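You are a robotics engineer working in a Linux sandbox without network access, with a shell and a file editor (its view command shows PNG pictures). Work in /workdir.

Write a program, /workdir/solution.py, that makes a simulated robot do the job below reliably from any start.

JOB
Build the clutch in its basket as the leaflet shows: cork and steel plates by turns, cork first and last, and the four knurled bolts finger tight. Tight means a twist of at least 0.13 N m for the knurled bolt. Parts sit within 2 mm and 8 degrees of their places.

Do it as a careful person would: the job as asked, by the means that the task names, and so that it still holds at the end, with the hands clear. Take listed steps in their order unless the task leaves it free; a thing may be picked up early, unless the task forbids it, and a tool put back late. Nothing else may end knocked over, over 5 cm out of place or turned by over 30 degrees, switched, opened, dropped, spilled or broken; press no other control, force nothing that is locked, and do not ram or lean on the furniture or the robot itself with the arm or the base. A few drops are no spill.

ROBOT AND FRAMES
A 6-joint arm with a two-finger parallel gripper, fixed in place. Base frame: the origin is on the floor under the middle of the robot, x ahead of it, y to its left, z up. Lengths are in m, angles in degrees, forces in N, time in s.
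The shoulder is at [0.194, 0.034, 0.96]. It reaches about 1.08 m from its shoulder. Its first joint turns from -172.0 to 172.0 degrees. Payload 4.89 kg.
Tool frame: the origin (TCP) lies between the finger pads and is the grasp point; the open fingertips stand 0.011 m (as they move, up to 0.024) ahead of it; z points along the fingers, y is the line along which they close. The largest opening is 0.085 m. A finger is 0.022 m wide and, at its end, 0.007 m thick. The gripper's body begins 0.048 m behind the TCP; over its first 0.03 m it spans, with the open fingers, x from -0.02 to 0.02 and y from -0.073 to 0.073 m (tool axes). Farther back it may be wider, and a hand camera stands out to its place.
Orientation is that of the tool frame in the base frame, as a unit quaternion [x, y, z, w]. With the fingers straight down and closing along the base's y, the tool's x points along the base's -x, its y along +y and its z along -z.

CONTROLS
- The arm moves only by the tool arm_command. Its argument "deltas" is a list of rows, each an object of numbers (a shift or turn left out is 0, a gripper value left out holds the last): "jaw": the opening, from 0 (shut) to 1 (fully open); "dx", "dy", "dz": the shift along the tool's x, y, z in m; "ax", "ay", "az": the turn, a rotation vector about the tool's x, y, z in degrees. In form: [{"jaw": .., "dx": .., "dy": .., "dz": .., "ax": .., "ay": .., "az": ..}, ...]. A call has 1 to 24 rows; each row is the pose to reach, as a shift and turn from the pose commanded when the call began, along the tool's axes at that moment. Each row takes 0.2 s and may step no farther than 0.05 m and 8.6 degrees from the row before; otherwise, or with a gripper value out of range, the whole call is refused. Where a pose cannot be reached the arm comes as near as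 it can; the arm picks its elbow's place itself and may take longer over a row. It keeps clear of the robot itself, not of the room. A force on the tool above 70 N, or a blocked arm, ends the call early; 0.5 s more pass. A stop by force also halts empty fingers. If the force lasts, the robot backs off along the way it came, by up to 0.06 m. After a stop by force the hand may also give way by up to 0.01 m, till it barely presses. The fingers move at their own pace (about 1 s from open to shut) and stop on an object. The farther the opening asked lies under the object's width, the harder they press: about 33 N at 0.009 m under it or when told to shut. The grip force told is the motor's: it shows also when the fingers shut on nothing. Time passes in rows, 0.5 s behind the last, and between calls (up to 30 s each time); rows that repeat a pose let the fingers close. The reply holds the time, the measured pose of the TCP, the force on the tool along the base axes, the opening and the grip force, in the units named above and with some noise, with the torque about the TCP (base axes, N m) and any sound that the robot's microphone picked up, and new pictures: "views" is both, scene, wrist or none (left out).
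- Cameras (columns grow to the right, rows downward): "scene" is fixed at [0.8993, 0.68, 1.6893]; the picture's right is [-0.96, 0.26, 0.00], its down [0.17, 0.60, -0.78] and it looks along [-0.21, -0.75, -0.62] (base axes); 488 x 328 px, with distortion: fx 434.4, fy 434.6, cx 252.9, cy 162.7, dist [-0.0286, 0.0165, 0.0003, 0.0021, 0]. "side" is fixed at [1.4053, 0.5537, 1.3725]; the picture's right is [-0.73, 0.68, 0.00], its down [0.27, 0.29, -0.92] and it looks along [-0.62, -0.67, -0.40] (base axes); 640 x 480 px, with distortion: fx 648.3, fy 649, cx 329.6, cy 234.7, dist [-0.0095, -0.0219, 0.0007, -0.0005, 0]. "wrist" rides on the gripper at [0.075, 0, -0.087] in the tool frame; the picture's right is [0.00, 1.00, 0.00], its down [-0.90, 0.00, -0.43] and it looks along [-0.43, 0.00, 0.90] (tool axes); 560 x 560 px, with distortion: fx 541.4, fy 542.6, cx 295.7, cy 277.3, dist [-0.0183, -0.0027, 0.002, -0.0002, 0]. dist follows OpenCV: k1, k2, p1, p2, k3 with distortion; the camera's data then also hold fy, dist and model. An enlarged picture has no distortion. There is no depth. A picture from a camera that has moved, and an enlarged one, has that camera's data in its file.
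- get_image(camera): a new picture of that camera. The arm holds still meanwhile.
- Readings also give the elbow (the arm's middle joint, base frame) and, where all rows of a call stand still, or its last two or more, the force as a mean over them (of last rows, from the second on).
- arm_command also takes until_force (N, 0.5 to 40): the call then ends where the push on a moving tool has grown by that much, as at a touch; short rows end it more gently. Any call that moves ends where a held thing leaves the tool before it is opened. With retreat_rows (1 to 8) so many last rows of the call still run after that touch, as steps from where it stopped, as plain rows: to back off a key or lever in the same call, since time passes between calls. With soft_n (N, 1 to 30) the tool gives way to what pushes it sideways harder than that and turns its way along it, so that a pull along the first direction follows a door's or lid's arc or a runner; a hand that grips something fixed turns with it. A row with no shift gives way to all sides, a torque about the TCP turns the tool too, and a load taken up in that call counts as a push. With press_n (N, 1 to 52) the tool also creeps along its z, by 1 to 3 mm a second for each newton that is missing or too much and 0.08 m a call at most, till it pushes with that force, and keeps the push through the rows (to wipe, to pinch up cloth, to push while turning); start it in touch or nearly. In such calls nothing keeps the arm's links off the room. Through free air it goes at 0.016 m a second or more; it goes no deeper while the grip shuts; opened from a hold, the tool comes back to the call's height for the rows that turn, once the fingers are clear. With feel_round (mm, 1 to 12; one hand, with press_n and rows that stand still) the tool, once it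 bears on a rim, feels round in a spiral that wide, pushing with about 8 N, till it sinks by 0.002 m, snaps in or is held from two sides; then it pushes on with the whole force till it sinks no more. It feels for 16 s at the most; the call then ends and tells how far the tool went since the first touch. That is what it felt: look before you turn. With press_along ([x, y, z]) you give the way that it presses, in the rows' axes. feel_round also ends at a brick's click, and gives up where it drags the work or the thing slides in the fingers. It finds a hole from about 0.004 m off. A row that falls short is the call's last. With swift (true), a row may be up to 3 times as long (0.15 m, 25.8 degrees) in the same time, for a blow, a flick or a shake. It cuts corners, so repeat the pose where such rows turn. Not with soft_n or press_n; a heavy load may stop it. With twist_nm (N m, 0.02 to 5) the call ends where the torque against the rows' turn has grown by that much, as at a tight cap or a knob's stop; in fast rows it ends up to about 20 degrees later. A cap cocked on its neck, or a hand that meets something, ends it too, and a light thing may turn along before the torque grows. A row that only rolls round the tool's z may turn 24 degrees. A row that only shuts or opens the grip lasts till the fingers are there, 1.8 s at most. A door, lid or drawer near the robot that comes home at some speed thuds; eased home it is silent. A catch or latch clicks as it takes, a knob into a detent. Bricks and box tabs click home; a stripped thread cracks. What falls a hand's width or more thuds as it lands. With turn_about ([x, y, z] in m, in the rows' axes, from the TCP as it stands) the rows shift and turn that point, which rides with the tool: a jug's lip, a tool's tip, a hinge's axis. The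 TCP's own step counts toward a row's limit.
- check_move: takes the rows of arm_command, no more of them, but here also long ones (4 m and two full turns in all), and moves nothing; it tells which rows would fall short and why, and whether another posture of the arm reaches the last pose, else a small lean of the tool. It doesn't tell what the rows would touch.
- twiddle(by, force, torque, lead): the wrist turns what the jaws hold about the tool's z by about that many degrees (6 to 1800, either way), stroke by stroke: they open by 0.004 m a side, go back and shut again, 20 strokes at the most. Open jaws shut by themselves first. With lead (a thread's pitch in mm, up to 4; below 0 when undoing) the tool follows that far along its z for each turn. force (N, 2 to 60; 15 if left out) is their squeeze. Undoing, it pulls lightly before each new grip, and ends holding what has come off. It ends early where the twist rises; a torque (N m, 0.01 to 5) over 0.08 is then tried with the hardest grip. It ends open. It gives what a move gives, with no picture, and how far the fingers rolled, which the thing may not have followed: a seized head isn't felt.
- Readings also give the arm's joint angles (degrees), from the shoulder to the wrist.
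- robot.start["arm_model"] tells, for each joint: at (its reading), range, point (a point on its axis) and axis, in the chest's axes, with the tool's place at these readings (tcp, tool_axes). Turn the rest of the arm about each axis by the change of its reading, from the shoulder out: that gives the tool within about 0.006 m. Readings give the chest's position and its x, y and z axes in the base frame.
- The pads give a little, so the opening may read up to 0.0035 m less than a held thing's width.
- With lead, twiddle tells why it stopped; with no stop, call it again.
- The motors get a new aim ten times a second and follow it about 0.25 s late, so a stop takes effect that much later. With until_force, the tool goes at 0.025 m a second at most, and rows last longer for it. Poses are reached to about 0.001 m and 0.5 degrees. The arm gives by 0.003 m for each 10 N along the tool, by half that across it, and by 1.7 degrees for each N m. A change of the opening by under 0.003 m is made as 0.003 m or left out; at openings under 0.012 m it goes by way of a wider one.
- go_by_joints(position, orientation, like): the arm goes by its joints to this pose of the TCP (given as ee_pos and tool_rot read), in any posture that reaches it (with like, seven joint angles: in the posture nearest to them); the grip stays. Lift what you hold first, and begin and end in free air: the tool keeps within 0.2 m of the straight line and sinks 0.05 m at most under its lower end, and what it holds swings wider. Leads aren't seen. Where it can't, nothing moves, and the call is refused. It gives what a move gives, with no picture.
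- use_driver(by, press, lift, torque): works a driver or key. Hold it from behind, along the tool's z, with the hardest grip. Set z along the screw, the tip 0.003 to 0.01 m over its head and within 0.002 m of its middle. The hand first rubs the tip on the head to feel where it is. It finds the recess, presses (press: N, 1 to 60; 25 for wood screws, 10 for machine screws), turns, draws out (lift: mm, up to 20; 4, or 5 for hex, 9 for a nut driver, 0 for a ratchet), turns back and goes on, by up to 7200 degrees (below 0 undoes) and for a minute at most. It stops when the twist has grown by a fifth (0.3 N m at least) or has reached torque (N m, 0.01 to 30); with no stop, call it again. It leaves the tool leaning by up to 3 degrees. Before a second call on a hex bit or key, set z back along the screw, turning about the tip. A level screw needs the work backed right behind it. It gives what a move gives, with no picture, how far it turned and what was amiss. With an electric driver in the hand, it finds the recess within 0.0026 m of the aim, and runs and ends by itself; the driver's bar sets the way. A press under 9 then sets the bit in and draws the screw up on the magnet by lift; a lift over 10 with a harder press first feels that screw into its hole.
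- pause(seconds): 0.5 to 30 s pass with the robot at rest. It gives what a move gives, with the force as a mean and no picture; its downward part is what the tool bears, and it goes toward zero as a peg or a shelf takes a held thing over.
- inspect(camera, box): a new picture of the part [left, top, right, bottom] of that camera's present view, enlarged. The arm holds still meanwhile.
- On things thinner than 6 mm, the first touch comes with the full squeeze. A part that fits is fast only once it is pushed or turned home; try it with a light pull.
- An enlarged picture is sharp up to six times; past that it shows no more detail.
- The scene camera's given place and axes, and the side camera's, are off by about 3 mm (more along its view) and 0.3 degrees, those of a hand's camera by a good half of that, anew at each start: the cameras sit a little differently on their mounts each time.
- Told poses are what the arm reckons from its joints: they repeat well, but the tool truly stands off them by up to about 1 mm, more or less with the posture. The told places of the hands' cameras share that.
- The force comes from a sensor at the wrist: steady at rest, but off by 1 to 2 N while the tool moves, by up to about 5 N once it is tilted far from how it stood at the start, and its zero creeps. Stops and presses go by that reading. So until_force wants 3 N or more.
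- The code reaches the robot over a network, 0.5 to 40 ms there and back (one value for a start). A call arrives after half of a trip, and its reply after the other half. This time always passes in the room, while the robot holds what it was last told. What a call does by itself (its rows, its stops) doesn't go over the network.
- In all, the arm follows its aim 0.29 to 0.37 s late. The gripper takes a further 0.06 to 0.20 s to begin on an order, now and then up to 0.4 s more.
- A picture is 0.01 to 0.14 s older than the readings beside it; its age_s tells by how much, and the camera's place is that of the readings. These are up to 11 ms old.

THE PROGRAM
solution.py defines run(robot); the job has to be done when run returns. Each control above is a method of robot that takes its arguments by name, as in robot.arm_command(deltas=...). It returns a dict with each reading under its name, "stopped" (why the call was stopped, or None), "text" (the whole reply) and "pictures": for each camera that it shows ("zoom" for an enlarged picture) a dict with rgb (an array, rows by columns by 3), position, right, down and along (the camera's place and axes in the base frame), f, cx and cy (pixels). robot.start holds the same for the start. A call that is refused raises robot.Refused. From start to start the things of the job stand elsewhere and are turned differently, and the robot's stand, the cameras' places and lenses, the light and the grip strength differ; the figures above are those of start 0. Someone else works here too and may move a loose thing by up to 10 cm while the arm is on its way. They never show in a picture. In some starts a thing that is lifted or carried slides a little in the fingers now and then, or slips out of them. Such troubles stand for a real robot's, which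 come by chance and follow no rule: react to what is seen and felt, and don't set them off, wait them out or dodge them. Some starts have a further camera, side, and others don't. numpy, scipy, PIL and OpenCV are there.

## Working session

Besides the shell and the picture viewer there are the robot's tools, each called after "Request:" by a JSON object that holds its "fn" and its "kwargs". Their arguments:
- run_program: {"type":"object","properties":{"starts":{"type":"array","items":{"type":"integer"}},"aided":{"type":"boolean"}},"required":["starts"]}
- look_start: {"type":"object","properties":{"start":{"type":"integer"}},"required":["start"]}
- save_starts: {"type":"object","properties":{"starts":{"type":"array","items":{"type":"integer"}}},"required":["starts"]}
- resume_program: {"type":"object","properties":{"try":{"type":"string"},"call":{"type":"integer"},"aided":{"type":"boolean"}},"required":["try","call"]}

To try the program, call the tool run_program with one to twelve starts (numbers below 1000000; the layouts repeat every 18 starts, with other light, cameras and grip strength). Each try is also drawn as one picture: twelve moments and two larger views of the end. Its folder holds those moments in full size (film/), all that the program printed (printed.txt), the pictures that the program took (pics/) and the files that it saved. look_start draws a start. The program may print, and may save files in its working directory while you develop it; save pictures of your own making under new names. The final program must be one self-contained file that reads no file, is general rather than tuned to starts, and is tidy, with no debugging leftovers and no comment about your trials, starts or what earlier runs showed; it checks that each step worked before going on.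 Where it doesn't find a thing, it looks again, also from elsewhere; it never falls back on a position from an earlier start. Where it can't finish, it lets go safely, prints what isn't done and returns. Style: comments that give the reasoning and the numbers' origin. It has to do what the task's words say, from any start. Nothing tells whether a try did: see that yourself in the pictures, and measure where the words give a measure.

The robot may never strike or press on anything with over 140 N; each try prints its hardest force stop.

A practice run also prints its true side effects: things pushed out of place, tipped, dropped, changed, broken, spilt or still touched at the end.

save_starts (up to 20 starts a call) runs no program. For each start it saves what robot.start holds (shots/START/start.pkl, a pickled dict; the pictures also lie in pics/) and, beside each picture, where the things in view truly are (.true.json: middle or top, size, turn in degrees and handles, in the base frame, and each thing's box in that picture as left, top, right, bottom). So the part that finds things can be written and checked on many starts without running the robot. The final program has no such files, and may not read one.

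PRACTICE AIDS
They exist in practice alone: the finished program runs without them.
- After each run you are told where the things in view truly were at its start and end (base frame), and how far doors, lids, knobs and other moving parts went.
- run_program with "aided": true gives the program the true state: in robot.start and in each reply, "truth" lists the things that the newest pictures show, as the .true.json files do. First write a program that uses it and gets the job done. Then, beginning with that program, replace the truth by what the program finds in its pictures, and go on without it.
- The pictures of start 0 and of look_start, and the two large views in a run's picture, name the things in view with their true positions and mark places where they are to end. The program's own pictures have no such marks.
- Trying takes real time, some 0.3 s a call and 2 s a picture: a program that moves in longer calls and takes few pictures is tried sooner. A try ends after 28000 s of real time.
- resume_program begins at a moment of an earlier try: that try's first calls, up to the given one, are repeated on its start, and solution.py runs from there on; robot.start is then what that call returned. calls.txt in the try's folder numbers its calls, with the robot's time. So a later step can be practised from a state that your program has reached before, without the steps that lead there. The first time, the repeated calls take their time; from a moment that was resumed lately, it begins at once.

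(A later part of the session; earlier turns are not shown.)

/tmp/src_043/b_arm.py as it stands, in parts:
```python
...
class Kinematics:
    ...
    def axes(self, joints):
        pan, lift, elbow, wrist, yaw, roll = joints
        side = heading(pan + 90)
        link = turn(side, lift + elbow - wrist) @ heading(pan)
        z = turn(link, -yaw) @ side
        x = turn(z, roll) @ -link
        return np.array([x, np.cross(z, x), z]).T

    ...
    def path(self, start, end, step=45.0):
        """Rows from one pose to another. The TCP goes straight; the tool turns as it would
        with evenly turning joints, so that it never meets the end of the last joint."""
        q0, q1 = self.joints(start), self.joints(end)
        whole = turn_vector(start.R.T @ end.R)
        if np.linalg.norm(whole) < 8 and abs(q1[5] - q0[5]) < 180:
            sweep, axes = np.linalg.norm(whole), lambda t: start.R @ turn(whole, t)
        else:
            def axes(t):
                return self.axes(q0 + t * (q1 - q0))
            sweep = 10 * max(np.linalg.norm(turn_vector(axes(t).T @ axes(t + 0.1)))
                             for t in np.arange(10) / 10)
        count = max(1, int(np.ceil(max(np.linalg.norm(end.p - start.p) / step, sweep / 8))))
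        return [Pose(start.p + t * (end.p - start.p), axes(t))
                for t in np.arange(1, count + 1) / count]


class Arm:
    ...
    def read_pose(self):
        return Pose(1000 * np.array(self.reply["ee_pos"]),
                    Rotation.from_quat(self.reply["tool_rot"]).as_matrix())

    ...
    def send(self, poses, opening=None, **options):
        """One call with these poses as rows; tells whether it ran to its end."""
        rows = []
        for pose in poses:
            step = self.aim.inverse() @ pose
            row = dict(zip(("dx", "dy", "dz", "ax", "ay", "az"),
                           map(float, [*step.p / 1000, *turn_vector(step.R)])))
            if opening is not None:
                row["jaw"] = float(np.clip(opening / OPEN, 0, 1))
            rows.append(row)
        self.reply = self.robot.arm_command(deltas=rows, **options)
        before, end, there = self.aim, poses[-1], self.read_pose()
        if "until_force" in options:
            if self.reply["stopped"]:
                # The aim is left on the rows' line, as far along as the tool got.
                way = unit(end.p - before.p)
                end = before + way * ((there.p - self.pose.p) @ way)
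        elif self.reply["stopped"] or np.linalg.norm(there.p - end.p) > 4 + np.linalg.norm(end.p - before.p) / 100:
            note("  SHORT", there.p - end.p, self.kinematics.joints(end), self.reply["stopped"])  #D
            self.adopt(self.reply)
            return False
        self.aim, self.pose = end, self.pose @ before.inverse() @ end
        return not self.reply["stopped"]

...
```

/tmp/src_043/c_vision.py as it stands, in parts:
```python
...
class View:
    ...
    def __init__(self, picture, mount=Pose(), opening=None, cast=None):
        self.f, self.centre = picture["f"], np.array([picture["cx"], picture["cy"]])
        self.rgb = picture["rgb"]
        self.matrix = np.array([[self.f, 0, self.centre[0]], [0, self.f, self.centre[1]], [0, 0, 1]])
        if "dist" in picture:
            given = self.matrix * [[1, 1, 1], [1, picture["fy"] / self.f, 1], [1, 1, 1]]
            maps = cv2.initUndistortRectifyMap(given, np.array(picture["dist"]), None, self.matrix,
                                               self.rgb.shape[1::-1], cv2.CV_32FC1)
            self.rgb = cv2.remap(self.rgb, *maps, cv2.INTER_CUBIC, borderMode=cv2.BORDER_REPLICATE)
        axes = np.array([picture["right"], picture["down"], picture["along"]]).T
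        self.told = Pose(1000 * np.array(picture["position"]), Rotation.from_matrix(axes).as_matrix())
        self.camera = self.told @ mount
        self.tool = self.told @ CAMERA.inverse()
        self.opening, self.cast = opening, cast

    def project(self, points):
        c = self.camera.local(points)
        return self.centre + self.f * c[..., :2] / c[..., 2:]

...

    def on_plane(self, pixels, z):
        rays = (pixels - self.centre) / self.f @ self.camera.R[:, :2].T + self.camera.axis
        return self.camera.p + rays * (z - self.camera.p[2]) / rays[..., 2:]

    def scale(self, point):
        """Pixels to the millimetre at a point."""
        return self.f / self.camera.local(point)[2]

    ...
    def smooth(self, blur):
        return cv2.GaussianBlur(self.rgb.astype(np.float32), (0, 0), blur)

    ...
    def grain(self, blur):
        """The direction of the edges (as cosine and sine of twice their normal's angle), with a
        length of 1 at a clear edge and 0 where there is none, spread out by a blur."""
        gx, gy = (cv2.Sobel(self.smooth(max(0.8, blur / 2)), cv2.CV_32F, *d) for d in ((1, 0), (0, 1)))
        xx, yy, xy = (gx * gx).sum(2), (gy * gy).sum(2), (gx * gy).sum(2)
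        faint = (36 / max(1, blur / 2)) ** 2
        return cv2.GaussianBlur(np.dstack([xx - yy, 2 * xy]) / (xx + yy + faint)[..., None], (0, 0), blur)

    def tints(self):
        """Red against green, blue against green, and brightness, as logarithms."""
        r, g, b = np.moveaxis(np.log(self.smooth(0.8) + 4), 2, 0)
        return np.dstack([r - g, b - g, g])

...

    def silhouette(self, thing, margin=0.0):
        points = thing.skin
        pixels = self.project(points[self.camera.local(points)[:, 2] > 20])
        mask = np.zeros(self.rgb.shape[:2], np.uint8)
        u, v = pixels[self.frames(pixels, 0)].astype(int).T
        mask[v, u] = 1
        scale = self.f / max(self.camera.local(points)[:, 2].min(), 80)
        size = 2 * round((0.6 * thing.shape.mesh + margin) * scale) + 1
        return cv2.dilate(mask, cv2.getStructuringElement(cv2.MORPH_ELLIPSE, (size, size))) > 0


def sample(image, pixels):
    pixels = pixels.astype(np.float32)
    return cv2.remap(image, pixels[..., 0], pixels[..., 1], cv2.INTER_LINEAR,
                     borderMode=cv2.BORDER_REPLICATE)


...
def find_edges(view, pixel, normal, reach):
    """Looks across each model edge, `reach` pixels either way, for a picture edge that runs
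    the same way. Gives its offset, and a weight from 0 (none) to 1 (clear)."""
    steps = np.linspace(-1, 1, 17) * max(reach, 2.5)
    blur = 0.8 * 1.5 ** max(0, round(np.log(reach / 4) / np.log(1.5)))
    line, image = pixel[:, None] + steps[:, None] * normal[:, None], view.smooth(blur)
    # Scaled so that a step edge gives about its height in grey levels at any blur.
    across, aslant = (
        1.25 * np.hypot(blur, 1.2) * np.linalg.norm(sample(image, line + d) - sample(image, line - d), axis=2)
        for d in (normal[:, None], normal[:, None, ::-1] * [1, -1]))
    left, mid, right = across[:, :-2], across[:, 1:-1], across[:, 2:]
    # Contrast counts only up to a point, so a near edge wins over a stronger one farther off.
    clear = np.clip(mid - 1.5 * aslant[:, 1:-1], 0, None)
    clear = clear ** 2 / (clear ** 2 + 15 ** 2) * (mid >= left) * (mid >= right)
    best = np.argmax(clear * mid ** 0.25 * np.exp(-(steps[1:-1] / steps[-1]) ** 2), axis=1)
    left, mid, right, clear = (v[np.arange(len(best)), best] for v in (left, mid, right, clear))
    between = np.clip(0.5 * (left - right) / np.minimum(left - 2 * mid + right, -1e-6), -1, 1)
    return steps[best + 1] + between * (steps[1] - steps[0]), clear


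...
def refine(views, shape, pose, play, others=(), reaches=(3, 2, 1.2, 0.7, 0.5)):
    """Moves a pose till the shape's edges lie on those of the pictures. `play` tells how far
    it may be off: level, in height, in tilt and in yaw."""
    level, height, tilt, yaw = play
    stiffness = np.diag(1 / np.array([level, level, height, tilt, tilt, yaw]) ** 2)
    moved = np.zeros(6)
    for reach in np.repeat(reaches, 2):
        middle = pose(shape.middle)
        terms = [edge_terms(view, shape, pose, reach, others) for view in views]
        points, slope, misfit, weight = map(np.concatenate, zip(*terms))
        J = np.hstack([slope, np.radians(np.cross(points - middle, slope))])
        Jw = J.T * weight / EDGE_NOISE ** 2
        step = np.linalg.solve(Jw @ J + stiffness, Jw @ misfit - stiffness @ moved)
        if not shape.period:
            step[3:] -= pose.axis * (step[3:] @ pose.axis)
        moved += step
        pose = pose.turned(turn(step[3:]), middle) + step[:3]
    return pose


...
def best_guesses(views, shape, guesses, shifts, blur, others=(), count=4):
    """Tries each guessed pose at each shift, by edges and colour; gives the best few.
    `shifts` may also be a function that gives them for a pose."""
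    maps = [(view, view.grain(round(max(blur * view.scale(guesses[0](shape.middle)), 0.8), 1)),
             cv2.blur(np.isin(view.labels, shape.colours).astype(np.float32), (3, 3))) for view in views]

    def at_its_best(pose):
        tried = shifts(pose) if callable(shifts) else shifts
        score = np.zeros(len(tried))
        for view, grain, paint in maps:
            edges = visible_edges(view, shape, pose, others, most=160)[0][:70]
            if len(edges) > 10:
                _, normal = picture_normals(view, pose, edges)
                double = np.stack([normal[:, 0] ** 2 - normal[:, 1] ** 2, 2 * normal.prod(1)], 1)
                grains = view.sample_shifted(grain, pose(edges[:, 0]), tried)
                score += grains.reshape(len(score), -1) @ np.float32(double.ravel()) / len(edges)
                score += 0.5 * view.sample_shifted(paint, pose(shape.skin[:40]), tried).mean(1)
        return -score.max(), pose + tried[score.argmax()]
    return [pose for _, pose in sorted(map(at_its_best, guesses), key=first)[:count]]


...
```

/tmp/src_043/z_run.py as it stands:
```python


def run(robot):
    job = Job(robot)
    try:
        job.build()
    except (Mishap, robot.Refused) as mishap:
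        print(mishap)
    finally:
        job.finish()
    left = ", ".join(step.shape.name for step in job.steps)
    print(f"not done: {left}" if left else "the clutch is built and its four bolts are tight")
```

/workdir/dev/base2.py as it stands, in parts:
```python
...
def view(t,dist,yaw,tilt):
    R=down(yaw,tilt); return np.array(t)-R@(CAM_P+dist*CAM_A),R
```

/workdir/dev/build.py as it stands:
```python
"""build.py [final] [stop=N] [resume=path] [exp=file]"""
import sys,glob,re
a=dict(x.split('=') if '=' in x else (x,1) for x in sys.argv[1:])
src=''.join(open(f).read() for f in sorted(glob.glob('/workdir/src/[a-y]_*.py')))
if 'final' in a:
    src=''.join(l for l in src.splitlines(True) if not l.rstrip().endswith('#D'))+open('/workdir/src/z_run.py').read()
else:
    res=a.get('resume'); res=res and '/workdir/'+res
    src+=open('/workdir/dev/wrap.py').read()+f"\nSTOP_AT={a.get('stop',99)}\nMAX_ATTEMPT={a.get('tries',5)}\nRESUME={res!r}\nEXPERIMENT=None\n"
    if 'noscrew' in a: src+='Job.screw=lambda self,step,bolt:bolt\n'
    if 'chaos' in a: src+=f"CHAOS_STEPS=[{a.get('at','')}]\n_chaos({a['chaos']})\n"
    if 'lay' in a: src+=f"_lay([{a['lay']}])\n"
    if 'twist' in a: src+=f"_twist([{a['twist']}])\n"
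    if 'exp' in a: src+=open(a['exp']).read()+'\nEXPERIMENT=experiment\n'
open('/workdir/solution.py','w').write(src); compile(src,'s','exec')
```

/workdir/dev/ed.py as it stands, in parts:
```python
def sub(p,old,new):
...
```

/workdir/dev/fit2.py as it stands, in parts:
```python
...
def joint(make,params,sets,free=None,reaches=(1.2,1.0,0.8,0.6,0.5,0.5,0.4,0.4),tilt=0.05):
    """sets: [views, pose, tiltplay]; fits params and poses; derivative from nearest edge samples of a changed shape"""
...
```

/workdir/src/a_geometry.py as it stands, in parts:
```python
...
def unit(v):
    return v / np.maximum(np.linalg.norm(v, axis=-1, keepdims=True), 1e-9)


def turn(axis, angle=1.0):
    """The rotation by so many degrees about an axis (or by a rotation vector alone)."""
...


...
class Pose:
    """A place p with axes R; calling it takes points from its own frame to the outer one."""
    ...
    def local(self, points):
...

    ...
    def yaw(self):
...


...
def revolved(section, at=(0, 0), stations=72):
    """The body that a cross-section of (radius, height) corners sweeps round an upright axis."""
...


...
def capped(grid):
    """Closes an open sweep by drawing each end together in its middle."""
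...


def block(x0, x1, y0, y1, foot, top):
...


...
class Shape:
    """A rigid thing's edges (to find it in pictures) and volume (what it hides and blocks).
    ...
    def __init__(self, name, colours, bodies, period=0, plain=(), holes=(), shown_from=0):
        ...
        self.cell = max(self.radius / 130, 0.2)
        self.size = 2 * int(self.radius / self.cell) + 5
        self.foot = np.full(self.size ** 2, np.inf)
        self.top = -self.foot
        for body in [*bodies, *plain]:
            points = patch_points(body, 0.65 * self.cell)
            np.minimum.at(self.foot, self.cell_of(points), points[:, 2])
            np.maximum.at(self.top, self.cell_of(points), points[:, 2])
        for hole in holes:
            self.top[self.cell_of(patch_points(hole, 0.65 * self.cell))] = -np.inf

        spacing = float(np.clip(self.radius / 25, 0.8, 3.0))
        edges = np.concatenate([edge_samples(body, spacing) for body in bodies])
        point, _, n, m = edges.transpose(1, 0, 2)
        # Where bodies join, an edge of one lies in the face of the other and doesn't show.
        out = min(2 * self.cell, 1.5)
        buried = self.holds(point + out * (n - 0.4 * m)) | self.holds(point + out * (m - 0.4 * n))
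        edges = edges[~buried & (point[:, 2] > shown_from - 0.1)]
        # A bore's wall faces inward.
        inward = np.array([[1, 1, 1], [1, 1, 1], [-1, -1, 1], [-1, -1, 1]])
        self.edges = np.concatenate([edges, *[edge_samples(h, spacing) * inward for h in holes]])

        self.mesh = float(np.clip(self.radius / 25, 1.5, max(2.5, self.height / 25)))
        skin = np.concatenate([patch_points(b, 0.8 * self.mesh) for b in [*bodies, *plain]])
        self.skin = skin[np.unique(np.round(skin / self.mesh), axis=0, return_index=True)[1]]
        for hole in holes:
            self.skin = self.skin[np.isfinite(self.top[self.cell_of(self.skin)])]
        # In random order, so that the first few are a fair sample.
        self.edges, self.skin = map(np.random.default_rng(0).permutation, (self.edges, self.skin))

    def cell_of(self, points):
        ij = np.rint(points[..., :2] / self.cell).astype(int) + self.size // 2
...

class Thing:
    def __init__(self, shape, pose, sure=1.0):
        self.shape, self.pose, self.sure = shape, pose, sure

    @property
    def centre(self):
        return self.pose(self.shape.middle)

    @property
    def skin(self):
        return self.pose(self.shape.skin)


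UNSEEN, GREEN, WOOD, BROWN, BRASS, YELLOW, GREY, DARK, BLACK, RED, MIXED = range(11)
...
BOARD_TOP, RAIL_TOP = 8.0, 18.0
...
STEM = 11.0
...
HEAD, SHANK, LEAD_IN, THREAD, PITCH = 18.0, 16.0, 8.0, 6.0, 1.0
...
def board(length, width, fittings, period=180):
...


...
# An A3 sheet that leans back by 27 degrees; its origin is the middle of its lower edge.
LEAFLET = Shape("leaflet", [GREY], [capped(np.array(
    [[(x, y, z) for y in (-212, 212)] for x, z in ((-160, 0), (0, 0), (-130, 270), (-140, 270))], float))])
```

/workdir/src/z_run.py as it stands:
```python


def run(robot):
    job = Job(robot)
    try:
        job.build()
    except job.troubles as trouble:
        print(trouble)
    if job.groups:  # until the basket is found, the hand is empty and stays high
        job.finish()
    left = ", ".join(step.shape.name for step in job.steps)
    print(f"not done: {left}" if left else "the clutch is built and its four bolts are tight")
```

```bash
cd /workdir && cp -r src /tmp/src_bak_0800 && python3 dev/build.py final && wc -l solution.py && awk 'length>100' solution.py | wc -l && awk 'length>110 {print FILENAME":"FNR": "length}' solution.py | wc -l; python3 -m pyflakes solution.py 2>&1 | head; python3 -m pycodestyle --version; python3 -m black --version; for f in src/*.py; do awk -v f=$f 'length>100 && $0 !~ /#D$/ {print f":"FNR":"length": "$0}' $f; done | cut -c1-190
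```

```text
2050 solution.py
93
32
python3.13: No module named pyflakes
src/a_geometry.py:255:102:         whole.edges, whole.skin = map(np.random.default_rng(0).permutation, (whole.edges, whole.skin))
src/a_geometry.py:312:115:                 revolved([(0, STEM), (8.5, STEM), (8.5, 18.2), (8.2, 18.9), (7.5, 19.2), (0, 21.2)], stations=48)])
src/a_geometry.py:321:107:               revolved([(0, SHANK), (8.3, SHANK), (9, 17.2), (9, 25.8), (8.3, 27), (0, 27)], stations=48)])
src/a_geometry.py:329:105: RACK = board(280, 240, [block(-138, 138, y - 3, y + 3, BOARD_TOP, RAIL_TOP) for y in (-98, -46, 46, 98)])
src/a_geometry.py:336:107:     [[(x, y, z) for y in (-212, 212)] for x, z in ((-160, 0), (0, 0), (-130, 270), (-140, 270))], float))])
src/b_arm.py:72:113:         low = np.maximum(self.low, [np.interp(q[1], (20, 40, 50), (-109, -116, -129)), -180, 10, -180, 14, -180])
src/b_arm.py:73:101:         high = np.minimum(self.high, [np.interp(q[1], (-10, 0), (84, 114)), 180, 180, 360, 166, 180])
src/b_arm.py:147:115:         elif self.reply["stopped"] or np.linalg.norm(there.p - end.p) > 4 + np.linalg.norm(end.p - before.p) / 100:
src/b_arm.py:218:101:         self.aim = Pose(self.aim.p + 0.5 * (self.pose.p - self.aim.p), turn(error, 0.1) @ self.aim.R)
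src/c_vision.py:13:101:         self.matrix = np.array([[self.f, 0, self.centre[0]], [0, self.f, self.centre[1]], [0, 0, 1]])
src/c_vision.py:20:102:         self.told = Pose(1000 * np.array(picture["position"]), Rotation.from_matrix(axes).as_matrix())
src/c_vision.py:31:119:         points, shifts = (np.float32(v @ self.matrix.T).T for v in (self.camera.local(points), shifts @ self.camera.R))
src/c_vision.py:65:103:         gx, gy = (cv2.Sobel(self.smooth(max(0.8, blur / 2)), cv2.CV_32F, *d) for d in ((1, 0), (0, 1)))
src/c_vision.py:68:106:         return cv2.GaussianBlur(np.dstack([xx - yy, 2 * xy]) / (xx + yy + faint)[..., None], (0, 0), blur)
src/c_vision.py:81:108:         return np.median(tints[green], 0) + [0.2, 0.25, 0] if green.mean() > 0.02 else np.array([0, 0, 4.7])
src/c_vision.py:103:106:             corners += np.outer(np.clip(10 - self.camera.local(corners)[:, 2], 0, None), self.camera.axis)
src/c_vision.py:104:102:             cv2.fillConvexPoly(labels, cv2.convexHull(self.project(corners).astype(np.int32)), UNSEEN)
src/c_vision.py:161:110:         1.25 * np.hypot(blur, 1.2) * np.linalg.norm(sample(image, line + d) - sample(image, line - d), axis=2)
src/c_vision.py:237:103:         rays = points[:, None] + np.arange(3, 60, 1.5)[:, None] * unit(view.camera.p - points)[:, None]
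src/c_vision.py:252:105:              cv2.blur(np.isin(view.labels, shape.colours).astype(np.float32), (3, 3))) for view in views]
src/d_bench.py:15:103:             for a in np.linspace(0, 360, max(1, round(360 * np.sin(np.radians(angle)) / step)), False)]
src/d_bench.py:69:105:         guesses = best_guesses(views, shape, guesses, lattice(7.5, 1.5, range(0, 23, 2)), 0.9, others, 6)
src/d_bench.py:74:110:             guesses = [resting(shape, R, spot + Z * lift) for R in lying for lift in (0, BOARD_TOP, RAIL_TOP)]
src/d_bench.py:75:117:             fits += map(fit, best_guesses(views, shape, guesses, lattice(10, 2, (0, 3)), 1.6, others, len(fits) + 1))
src/d_bench.py:84:124:     tops = [thing.shape.top[thing.shape.cell_of(thing.pose.local(cells))] + thing.pose.p[2] for thing in clutch + furniture]
src/d_bench.py:89:110:             spots = spots[np.linalg.norm((basket.p + spots - thing.centre)[:, :2], axis=1) > shape.radius / 2]
src/d_bench.py:92:106:         i, j = np.moveaxis(np.int32(points[..., :2] - basket.p[:2] + half + 0.5).clip(0, 2 * half), -1, 0)
src/d_bench.py:110:106:         lying = small_tilts(shape) if shape in SMALL else tilts(0, 8, 17, 27, 37, 47, 57, 67, 77, step=10)
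src/d_bench.py:117:102:                                  1.2 if shape in SMALL else 2, count=len(lying)) if len(zone) else []:
src/d_bench.py:118:121:             alike = sum(np.linalg.norm(pose(shape.middle) - other(shape.middle)) < shape.radius / 2 for other in guesses)
src/d_bench.py:205:102:         views = sorted(self.views, key=lambda v: np.linalg.norm(v.camera.p - point) / 3000 - shown(v))
src/d_bench.py:227:122:     points = plan.CELL * (np.argwhere(ndimage.binary_propagation(large[parts] & (parts > 0), mask=whole)) - plan.size / 2)
src/d_bench.py:251:102:             inside, rim = (np.float32(m / m.sum()) for m in (beyond < 0, (beyond > 0) & (beyond < 9)))
src/d_bench.py:252:111:             scores.append(cv2.filter2D(wood - 2 * green, -1, inside) + cv2.filter2D(green - wood, -1, rim) / 2)
src/d_bench.py:261:119:                 guesses = [pose @ upright(0 * Z, half + a) for half in range(0, shape.period, 180) for a in (-2, 0, 2)]
src/d_bench.py:263:109:                 fits.append(Thing(shape, refine(views, shape, guess, (4, 0.1, 0.01, 2), others, (2.4, 1.5))))
src/d_bench.py:266:113:             taken = cv2.dilate(cv2.fillConvexPoly(np.zeros(wood.shape, np.uint8), taken, 1), np.ones((3, 3))) > 0
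src/d_bench.py:293:101:     return [(plan.place(cell), clear[tuple(cell)]) for cell in 6 * np.argwhere(clear[::6, ::6] > 30)]
src/e_plan.py:35:102:         wrist = self.points.query(self.kinematics.housings(tool), distance_upper_bound=2 * HOUSING)[0]
src/e_plan.py:40:109:             near = self.points.query_ball_point(tool((low + high) / 2), np.linalg.norm(high - low) / 2 + gap,
src/e_plan.py:53:104:             across = [start + Z * min(a.p[2] - start.p[2], 50), a + aside, b] if aside.any() else [a, b]
src/e_plan.py:54:118:             poses = itertools.chain(across, *(self.kinematics.path(*pair, 20) for pair in itertools.pairwise(across)))
src/e_plan.py:57:104:                 return [pose for pose, after in itertools.pairwise(corners) if (pose.p != after.p).any()
src/e_plan.py:65:106:             asides = [far * heading(a) for far in (0, 70, 160) for a in range(0, 360, 45 if far else 360)]
src/e_plan.py:66:102:             return next(filter(None, (self.arch(pose, home, boxes, aside) for aside in asides)), None)
src/e_plan.py:98:107: RIMS = {WASHER: (17.8, 2), HUB: (52.4, FLANGE), CORK: (53, 3), STEEL: (52.4, 2), PRESSURE_PLATE: (52.4, 4)}
src/e_plan.py:111:116:         ways = list(itertools.product((0, -10, 10, -20, 20), [0], depths)) + [(0, 6, depths[0]), (0, -6, depths[0])]
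src/e_plan.py:117:122:             ways += [(slant, 10.5 * np.sign(slant), depth) for slant in (-15, -10, 10, 15) for depth in (2.5, -0.5, -1.5)]
src/e_plan.py:123:112:                 yield Grasp(radius * closing + height * Z + aside * np.cross(closing, pointing), sign * closing,
src/e_plan.py:124:116:                             pointing, left, width, 4 * (depths[0] - left) + 1.5 * abs(aside), grope=6 * (depth < 0))
src/e_plan.py:137:115:             for depth, aside in itertools.product((7, 5.5, 4, 2.5, 1, -0.5, -2, -4), (0, -2.5, 2.5, -5, 5, -8, 8)):
src/e_plan.py:140:127:                 if held > (5 if len(wider) else 3) and not ((wider[:, 0] < depth + 1) & (abs(wider[:, 1] - aside) < 12)).any():
src/e_plan.py:141:114:                     cost = 2 * max(0, 9 - held) + 0.2 * abs(aside) + 15 * abs(closing @ up) + 8 * (len(wider) > 0)
src/e_plan.py:153:125:             yield Grasp(radius * heading(a) + Z * thickness / 2, sign * Z, -heading(a + slant), 9, thickness, abs(slant) / 5)
src/e_plan.py:157:101:     for a, slant, aside in itertools.product(range(0, 360, 10), range(-30, 31, 15), range(-6, 7, 3)):
src/e_plan.py:165:109:             yield Grasp(point, closing, pointing, depth, width, 10 - depth + abs(aside) + width / 2, least=3)
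src/e_plan.py:171:106:     return (np.degrees(np.arccos(np.clip(-up[..., 2], -1, 1))) / 10) ** 2 + 6 * np.maximum(0, -up[..., 0])
src/e_plan.py:197:103:             options.append((lean_cost(tool.R[2]) + abs(kinematics.joints(tool)[5] - roll) / 90, place))
src/e_plan.py:211:103:     ups, options, dice = np.array([place.R[2] for place in places]), [], np.random.default_rng(attempt)
src/e_plan.py:223:107:         tight, spread = min((tightness(room.gap(tool, hand_boxes(grasp.width, spread), 3)) + extra, spread)
src/e_plan.py:226:105:             cost = least + tight - arrival + plan_release(room, tool, grasp.tool, grasp.width, places)[0]
src/e_plan.py:248:102:     return [tool for tool, _, _ in min(itertools.permutations(options, 2), key=cost, default=options)]
src/f_job.py:23:104:         self.shape, self.guide, self.seat, self.entry, self.drop = shape, guide, Pose(seat), entry, drop
src/f_job.py:39:101:     steps += [Step(SPRING, HUB, post + (height + 4) * Z, POST_TOP - height - 4, 5) for post in POSTS]
src/f_job.py:41:105:     steps += [Step(BOLT, HUB, POSTS[i] + (POST_TOP - LEAD_IN) * Z, LEAD_IN + 2, 3) for i in (0, 2, 1, 3)]
src/f_job.py:99:117:                       if thing.shape is not shape or level_distance(thing.centre, pose(shape.middle)) > shape.radius]
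src/f_job.py:110:123:             clear, elbow_room = (d - shape.radius for d in (min(clear, taken.query(spot[:2])[0]), tall.query(spot[:2])[0]))
src/f_job.py:112:122:                 spots.append((level_distance(spot, self.basket.p) / 15 - min(clear, 60) - min(elbow_room, 150) / 2, spot))
src/f_job.py:115:102:             if len(chosen) < 2 and all(level_distance(spot, other) > 100 for other in chosen) and all(
src/f_job.py:116:113:                     kinematics.allows(Pose(spot + 80 * heading(a), tool_axes(home))) for a in range(0, 360, 90)):
src/f_job.py:165:102:             yield (base + far * heading(bearing(self.arm.aim.p - base) + aside)) * [1, 1, 0] + 750 * Z
src/f_job.py:201:103:         for x, y in [(100, y) for y in (110, 330, 550)] + [(-100, y) for y in range(550, -551, -220)] \
src/f_job.py:250:108:             if thing is part or level_distance(thing.centre, part.centre) < radius + thing.shape.radius / 2:
src/f_job.py:256:104:                     fits.append(refine(views, thing.shape, pose, (2, 2, 6, 4), others, (1.2, 0.7, 0.5)))
src/f_job.py:257:114:                 like, pose = max(((likeness(views, thing.shape, pose, others), pose) for pose in fits), key=first)
src/f_job.py:260:102:                     thing.pose, thing.sure = levelled(thing.shape, pose), max(thing.sure, 0.58 + like)
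src/f_job.py:288:111:             shifts = np.concatenate([np.outer(np.arange(0, 8, 0.25), Z), np.outer(np.arange(0, 2.5, 0.25), X)])
src/f_job.py:293:103:             guesses += [guesses[0].turned(turn(tool.R[:, 1], a), tips) for a in range(-32, 33, 4) if a]
src/f_job.py:300:114:             moved = max(map(fit, best_guesses([view], shape, guesses, shifts @ tool.R.T, reaches[-2])), key=first)
src/f_job.py:318:117:             seat, = best_guesses(views, BOLT, [seat], np.outer(np.arange(-THREAD, 0.1, 0.5), Z), 0.6, self.clutch, 1)
src/f_job.py:322:121:         if shape in (CORK, STEEL) and (colour_share(views, shape, pose, self.clutch, [BROWN]) > 0.25) != (shape is CORK):
src/f_job.py:346:112:         pose = levelled(shape, refine([view], shape, part.pose, (2, 0.2, 0.3, 2), others, (2.5, 1.5, 0.8, 0.5)))
src/f_job.py:362:101:                 arm.send([arm.aim + -2.5 * up] * 2)  # about 8 N more keep the tips down as they shut
src/f_job.py:421:107:                 plan = plan_grasp(room, part, choice, self.resting_places(part.shape, tilt, lift), attempt)
src/f_job.py:432:107:         tools = [Pose(Z * (high[2] + fingertip(opening)), tool_axes(bearing(high) + a)) for a in (90, -90)]
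src/f_job.py:462:101:             part = parts[attempt // 2 % len(parts)]  # one that gives trouble twice is left for later
src/f_job.py:493:104:             view = arm.look((arm.pose @ load.pose)(Z * (4 if shape in SMALL else 0)), shape.radius + 24)
src/f_job.py:502:113:         clear = max(step.entry, max(thing.skin[:, 2].max() for thing in self.clutch) - self.seat(step).p[2]) + 14
src/f_job.py:512:118:             end = next((h for h in np.arange(-2, step.drop, 0.5) if room.gap(tool_at(h), boxes, 1) > 0.45), step.drop)
src/f_job.py:513:110:             arm.correct(tool_at(step.entry + 2) + aside * unit(np.cross(arm.pose.R[:, 1], Z)), load.pose.p, 3)
src/f_job.py:528:106:         tools = [Pose(bolt(Z * (SHANK + 4.5 + fingertip(width))), tool_axes(a)) for a in range(0, 360, 2)]
src/f_job.py:531:101:         seen = refine([arm.look(bolt(BOLT.middle), 35)], BOLT, bolt, (1, 0.2, 0.1, 0.1), self.clutch)
src/f_job.py:538:104:             if not (arm.roll(STROKE, width - 4, PITCH * STROKE / 360) and arm.roll(-STROKE, width + 6)):
python3.13: No module named pycodestyle
python3.13: No module named black
```

```bash
cd /workdir && cat dev/ed.py && cat > /tmp/tidy1.py <<'EOF'
exec(open('/workdir/dev/ed.py').read())
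A,B,C='src/a_geometry.py','src/b_arm.py','src/c_vision.py'
sub(A,'''        self.edges, self.skin = map(np.random.default_rng(0).permutation, (self.edges, self.skin))

    def cell_of''','''        self.shuffle()

    def shuffle(self):
        """Puts the samples in random order, so that the first few stand for all."""
        mix = np.random.default_rng(0).permutation
        self.edges, self.skin = mix(self.edges), mix(self.skin)

    def cell_of''')
sub(A,'''        # In random order, so that the first few are a fair sample.
''','')
sub(A,'''        for hole in holes:
            self.skin = self.skin[np.isfinite(self.top[self.cell_of(self.skin)])]
''','''        if holes:
            self.skin = self.skin[np.isfinite(self.top[self.cell_of(self.skin)])]
''')
sub(A,'''        whole.edges, whole.skin = map(np.random.default_rng(0).permutation, (whole.edges, whole.skin))
''','''        whole.shuffle()
''')
sub(A,'''class Thing:
    def __init__''','''class Thing:
    """A shape at a pose. `sure` adds up how well its colour and its edges showed, 0 to 1 each."""

    def __init__''')
sub(A,'''                revolved([(0, STEM), (8.5, STEM), (8.5, 18.2), (8.2, 18.9), (7.5, 19.2), (0, 21.2)], stations=48)])''',
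'''                revolved([(0, STEM), (8.5, STEM), (8.5, 18.2), (8.2, 18.9), (7.5, 19.2), (0, 21.2)],
                         stations=48)])''')
sub(A,'''              revolved([(0, SHANK), (8.3, SHANK), (9, 17.2), (9, 25.8), (8.3, 27), (0, 27)], stations=48)])''',
'''              revolved([(0, SHANK), (8.3, SHANK), (9, 17.2), (9, 25.8), (8.3, 27), (0, 27)],
                       stations=48)])''')
sub(A,'''RACK = board(280, 240, [block(-138, 138, y - 3, y + 3, BOARD_TOP, RAIL_TOP) for y in (-98, -46, 46, 98)])''',
'''RACK = board(280, 240, [block(-138, 138, y - 3, y + 3, BOARD_TOP, RAIL_TOP)
                        for y in (-98, -46, 46, 98)])''')
sub(A,'''LEAFLET = Shape("leaflet", [GREY], [capped(np.array(
    [[(x, y, z) for y in (-212, 212)] for x, z in ((-160, 0), (0, 0), (-130, 270), (-140, 270))], float))])''',
'''LEAFLET = Shape("leaflet", [GREY], [capped(np.array(
    [[(x, y, z) for y in (-212, 212)]
     for x, z in ((-160, 0), (0, 0), (-130, 270), (-140, 270))], float))])''')

sub(B,'''        low = np.maximum(self.low, [np.interp(q[1], (20, 40, 50), (-109, -116, -129)), -180, 10, -180, 14, -180])
        high = np.minimum(self.high, [np.interp(q[1], (-10, 0), (84, 114)), 180, 180, 360, 166, 180])
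''','''        rightmost = np.interp(q[1], (20, 40, 50), (-109, -116, -129))
        leftmost = np.interp(q[1], (-10, 0), (84, 114))
        low = np.maximum(self.low, [rightmost, -180, 10, -180, 14, -180])
        high = np.minimum(self.high, [leftmost, 180, 180, 360, 166, 180])
''')
sub(B,'''        before, end, there = self.aim, poses[-1], self.read_pose()
''','''        before, end, there = self.aim, poses[-1], self.read_pose()
        lag = 4 + np.linalg.norm(end.p - before.p) / 100  # any farther off, a row fell short
''')
sub(B,'''np.linalg.norm(there.p - end.p) > 4 + np.linalg.norm(end.p - before.p) / 100:''','''np.linalg.norm(there.p - end.p) > lag:''')
sub(B,'''        self.aim = Pose(self.aim.p + 0.5 * (self.pose.p - self.aim.p), turn(error, 0.1) @ self.aim.R)''',
'''        self.aim = Pose((self.aim.p + self.pose.p) / 2, turn(error, 0.1) @ self.aim.R)''')
sub(B,'''        """Rows from one pose to another. The TCP goes straight; the tool turns as it would
        with evenly turning joints, so that it never meets the end of the last joint."""''',
'''        """Rows from one pose to another, a little under the 50 mm and 8.6 degrees that a row
        may have. The TCP goes straight; the tool turns as it would with evenly turning joints,
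        so that it never meets the end of the last joint."""''')

sub(C,'''        self.f, self.centre = picture["f"], np.array([picture["cx"], picture["cy"]])
        self.rgb = picture["rgb"]
        self.matrix = np.array([[self.f, 0, self.centre[0]], [0, self.f, self.centre[1]], [0, 0, 1]])
''','''        f, cx, cy = picture["f"], picture["cx"], picture["cy"]
        self.f, self.centre, self.rgb = f, np.array([cx, cy]), picture["rgb"]
        self.matrix = np.array([[f, 0, cx], [0, f, cy], [0, 0, 1]])
''')
sub(C,'''            given = self.matrix * [[1, 1, 1], [1, picture["fy"] / self.f, 1], [1, 1, 1]]
''','''            given = np.array([[f, 0, cx], [0, picture["fy"], cy], [0, 0, 1]])
''')
sub(C,'''        axes = np.array([picture["right"], picture["down"], picture["along"]]).T
        self.told = Pose(1000 * np.array(picture["position"]), Rotation.from_matrix(axes).as_matrix())
''','''        axes = Rotation.from_matrix(np.transpose([picture[k] for k in ("right", "down", "along")]))
        self.told = Pose(1000 * np.array(picture["position"]), axes.as_matrix())
''')
sub(C,'''        points, shifts = (np.float32(v @ self.matrix.T).T for v in (self.camera.local(points), shifts @ self.camera.R))
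''','''        points = np.float32(self.camera.local(points) @ self.matrix.T).T
        shifts = np.float32(shifts @ self.camera.R @ self.matrix.T).T
''')
sub(C,'''        gx, gy = (cv2.Sobel(self.smooth(max(0.8, blur / 2)), cv2.CV_32F, *d) for d in ((1, 0), (0, 1)))
        xx, yy, xy = (gx * gx).sum(2), (gy * gy).sum(2), (gx * gy).sum(2)
        faint = (36 / max(1, blur / 2)) ** 2
        return cv2.GaussianBlur(np.dstack([xx - yy, 2 * xy]) / (xx + yy + faint)[..., None], (0, 0), blur)
''','''        image = self.smooth(max(0.8, blur / 2))
        gx, gy = cv2.Sobel(image, cv2.CV_32F, 1, 0), cv2.Sobel(image, cv2.CV_32F, 0, 1)
        xx, yy, xy = (gx * gx).sum(2), (gy * gy).sum(2), (gx * gy).sum(2)
        faint = (36 / max(1, blur / 2)) ** 2  # slopes under this are the camera's noise
        direction = np.dstack([xx - yy, 2 * xy]) / (xx + yy + faint)[..., None]
        return cv2.GaussianBlur(direction, (0, 0), blur)
''')
sub(C,'''        return np.median(tints[green], 0) + [0.2, 0.25, 0] if green.mean() > 0.02 else np.array([0, 0, 4.7])
''','''        if green.mean() <= 0.02:
            return np.array([0, 0, 4.7])  # white light of middling brightness
        return np.median(tints[green], 0) + [0.2, 0.25, 0]
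''')
sub(C,'''            corners += np.outer(np.clip(10 - self.camera.local(corners)[:, 2], 0, None), self.camera.axis)
            cv2.fillConvexPoly(labels, cv2.convexHull(self.project(corners).astype(np.int32)), UNSEEN)
''','''            behind = np.clip(10 - self.camera.local(corners)[:, 2], 0, None)
            pixels = self.project(corners + np.outer(behind, self.camera.axis))
            cv2.fillConvexPoly(labels, cv2.convexHull(pixels.astype(np.int32)), UNSEEN)
''')
sub(C,'''    across, aslant = (
        1.25 * np.hypot(blur, 1.2) * np.linalg.norm(sample(image, line + d) - sample(image, line - d), axis=2)
        for d in (normal[:, None], normal[:, None, ::-1] * [1, -1]))
''','''    gain = 1.25 * np.hypot(blur, 1.2)
    across, aslant = (
        gain * np.linalg.norm(sample(image, line + d) - sample(image, line - d), axis=2)
        for d in (normal[:, None], normal[:, None, ::-1] * [1, -1]))
''')
sub(C,'''        rays = points[:, None] + np.arange(3, 60, 1.5)[:, None] * unit(view.camera.p - points)[:, None]
''','''        sight = unit(view.camera.p - points)
        rays = points[:, None] + np.arange(3, 60, 1.5)[:, None] * sight[:, None]
''')
sub(C,'''    maps = [(view, view.grain(round(max(blur * view.scale(guesses[0](shape.middle)), 0.8), 1)),
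             cv2.blur(np.isin(view.labels, shape.colours).astype(np.float32), (3, 3))) for view in views]
''','''    maps = [(view, view.grain(round(max(blur * view.scale(guesses[0](shape.middle)), 0.8), 1)),
             cv2.blur(np.float32(np.isin(view.labels, shape.colours)), (3, 3))) for view in views]
''')
sub(C,'''    """Moves a pose till the shape's edges lie on those of the pictures. `play` tells how far
    it may be off: level, in height, in tilt and in yaw."""''',
'''    """Moves a pose till the shape's edges lie on those of the pictures. `play` tells how far
    it may be off: level, in height, in tilt and in yaw. The edges are sought within the
    narrowing `reaches`, so that the first steps go far and the last ones aren't led astray."""''')
sub(C,'''    def on_plane(self, pixels, z):
''','''    def on_plane(self, pixels, z):
        """Where the pixels' lines of sight meet the level plane at height z."""
''')
sub(C,'''    def silhouette(self, thing, margin=0.0):
''','''    def silhouette(self, thing, margin=0.0):
        """The mask of the pixels that a thing covers, widened by a margin."""
''')
EOF
python3 /tmp/tidy1.py && python3 dev/build.py final && for f in src/[abc]*.py; do awk -v f=$f 'length>100 && $0 !~ /#D$/ {print f":"FNR":"length": "$0}' $f; done
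```

```text
def sub(p,old,new):
    p='/workdir/'+p; s=open(p).read(); assert s.count(old)==1,(p,old,s.count(old)); open(p,'w').write(s.replace(old,new))
def between(p,a,b,new):
    p='/workdir/'+p; s=open(p).read(); i=s.index(a); j=s.index(b,i) if b else len(s); open(p,'w').write(s[:i]+new+s[j:])
```

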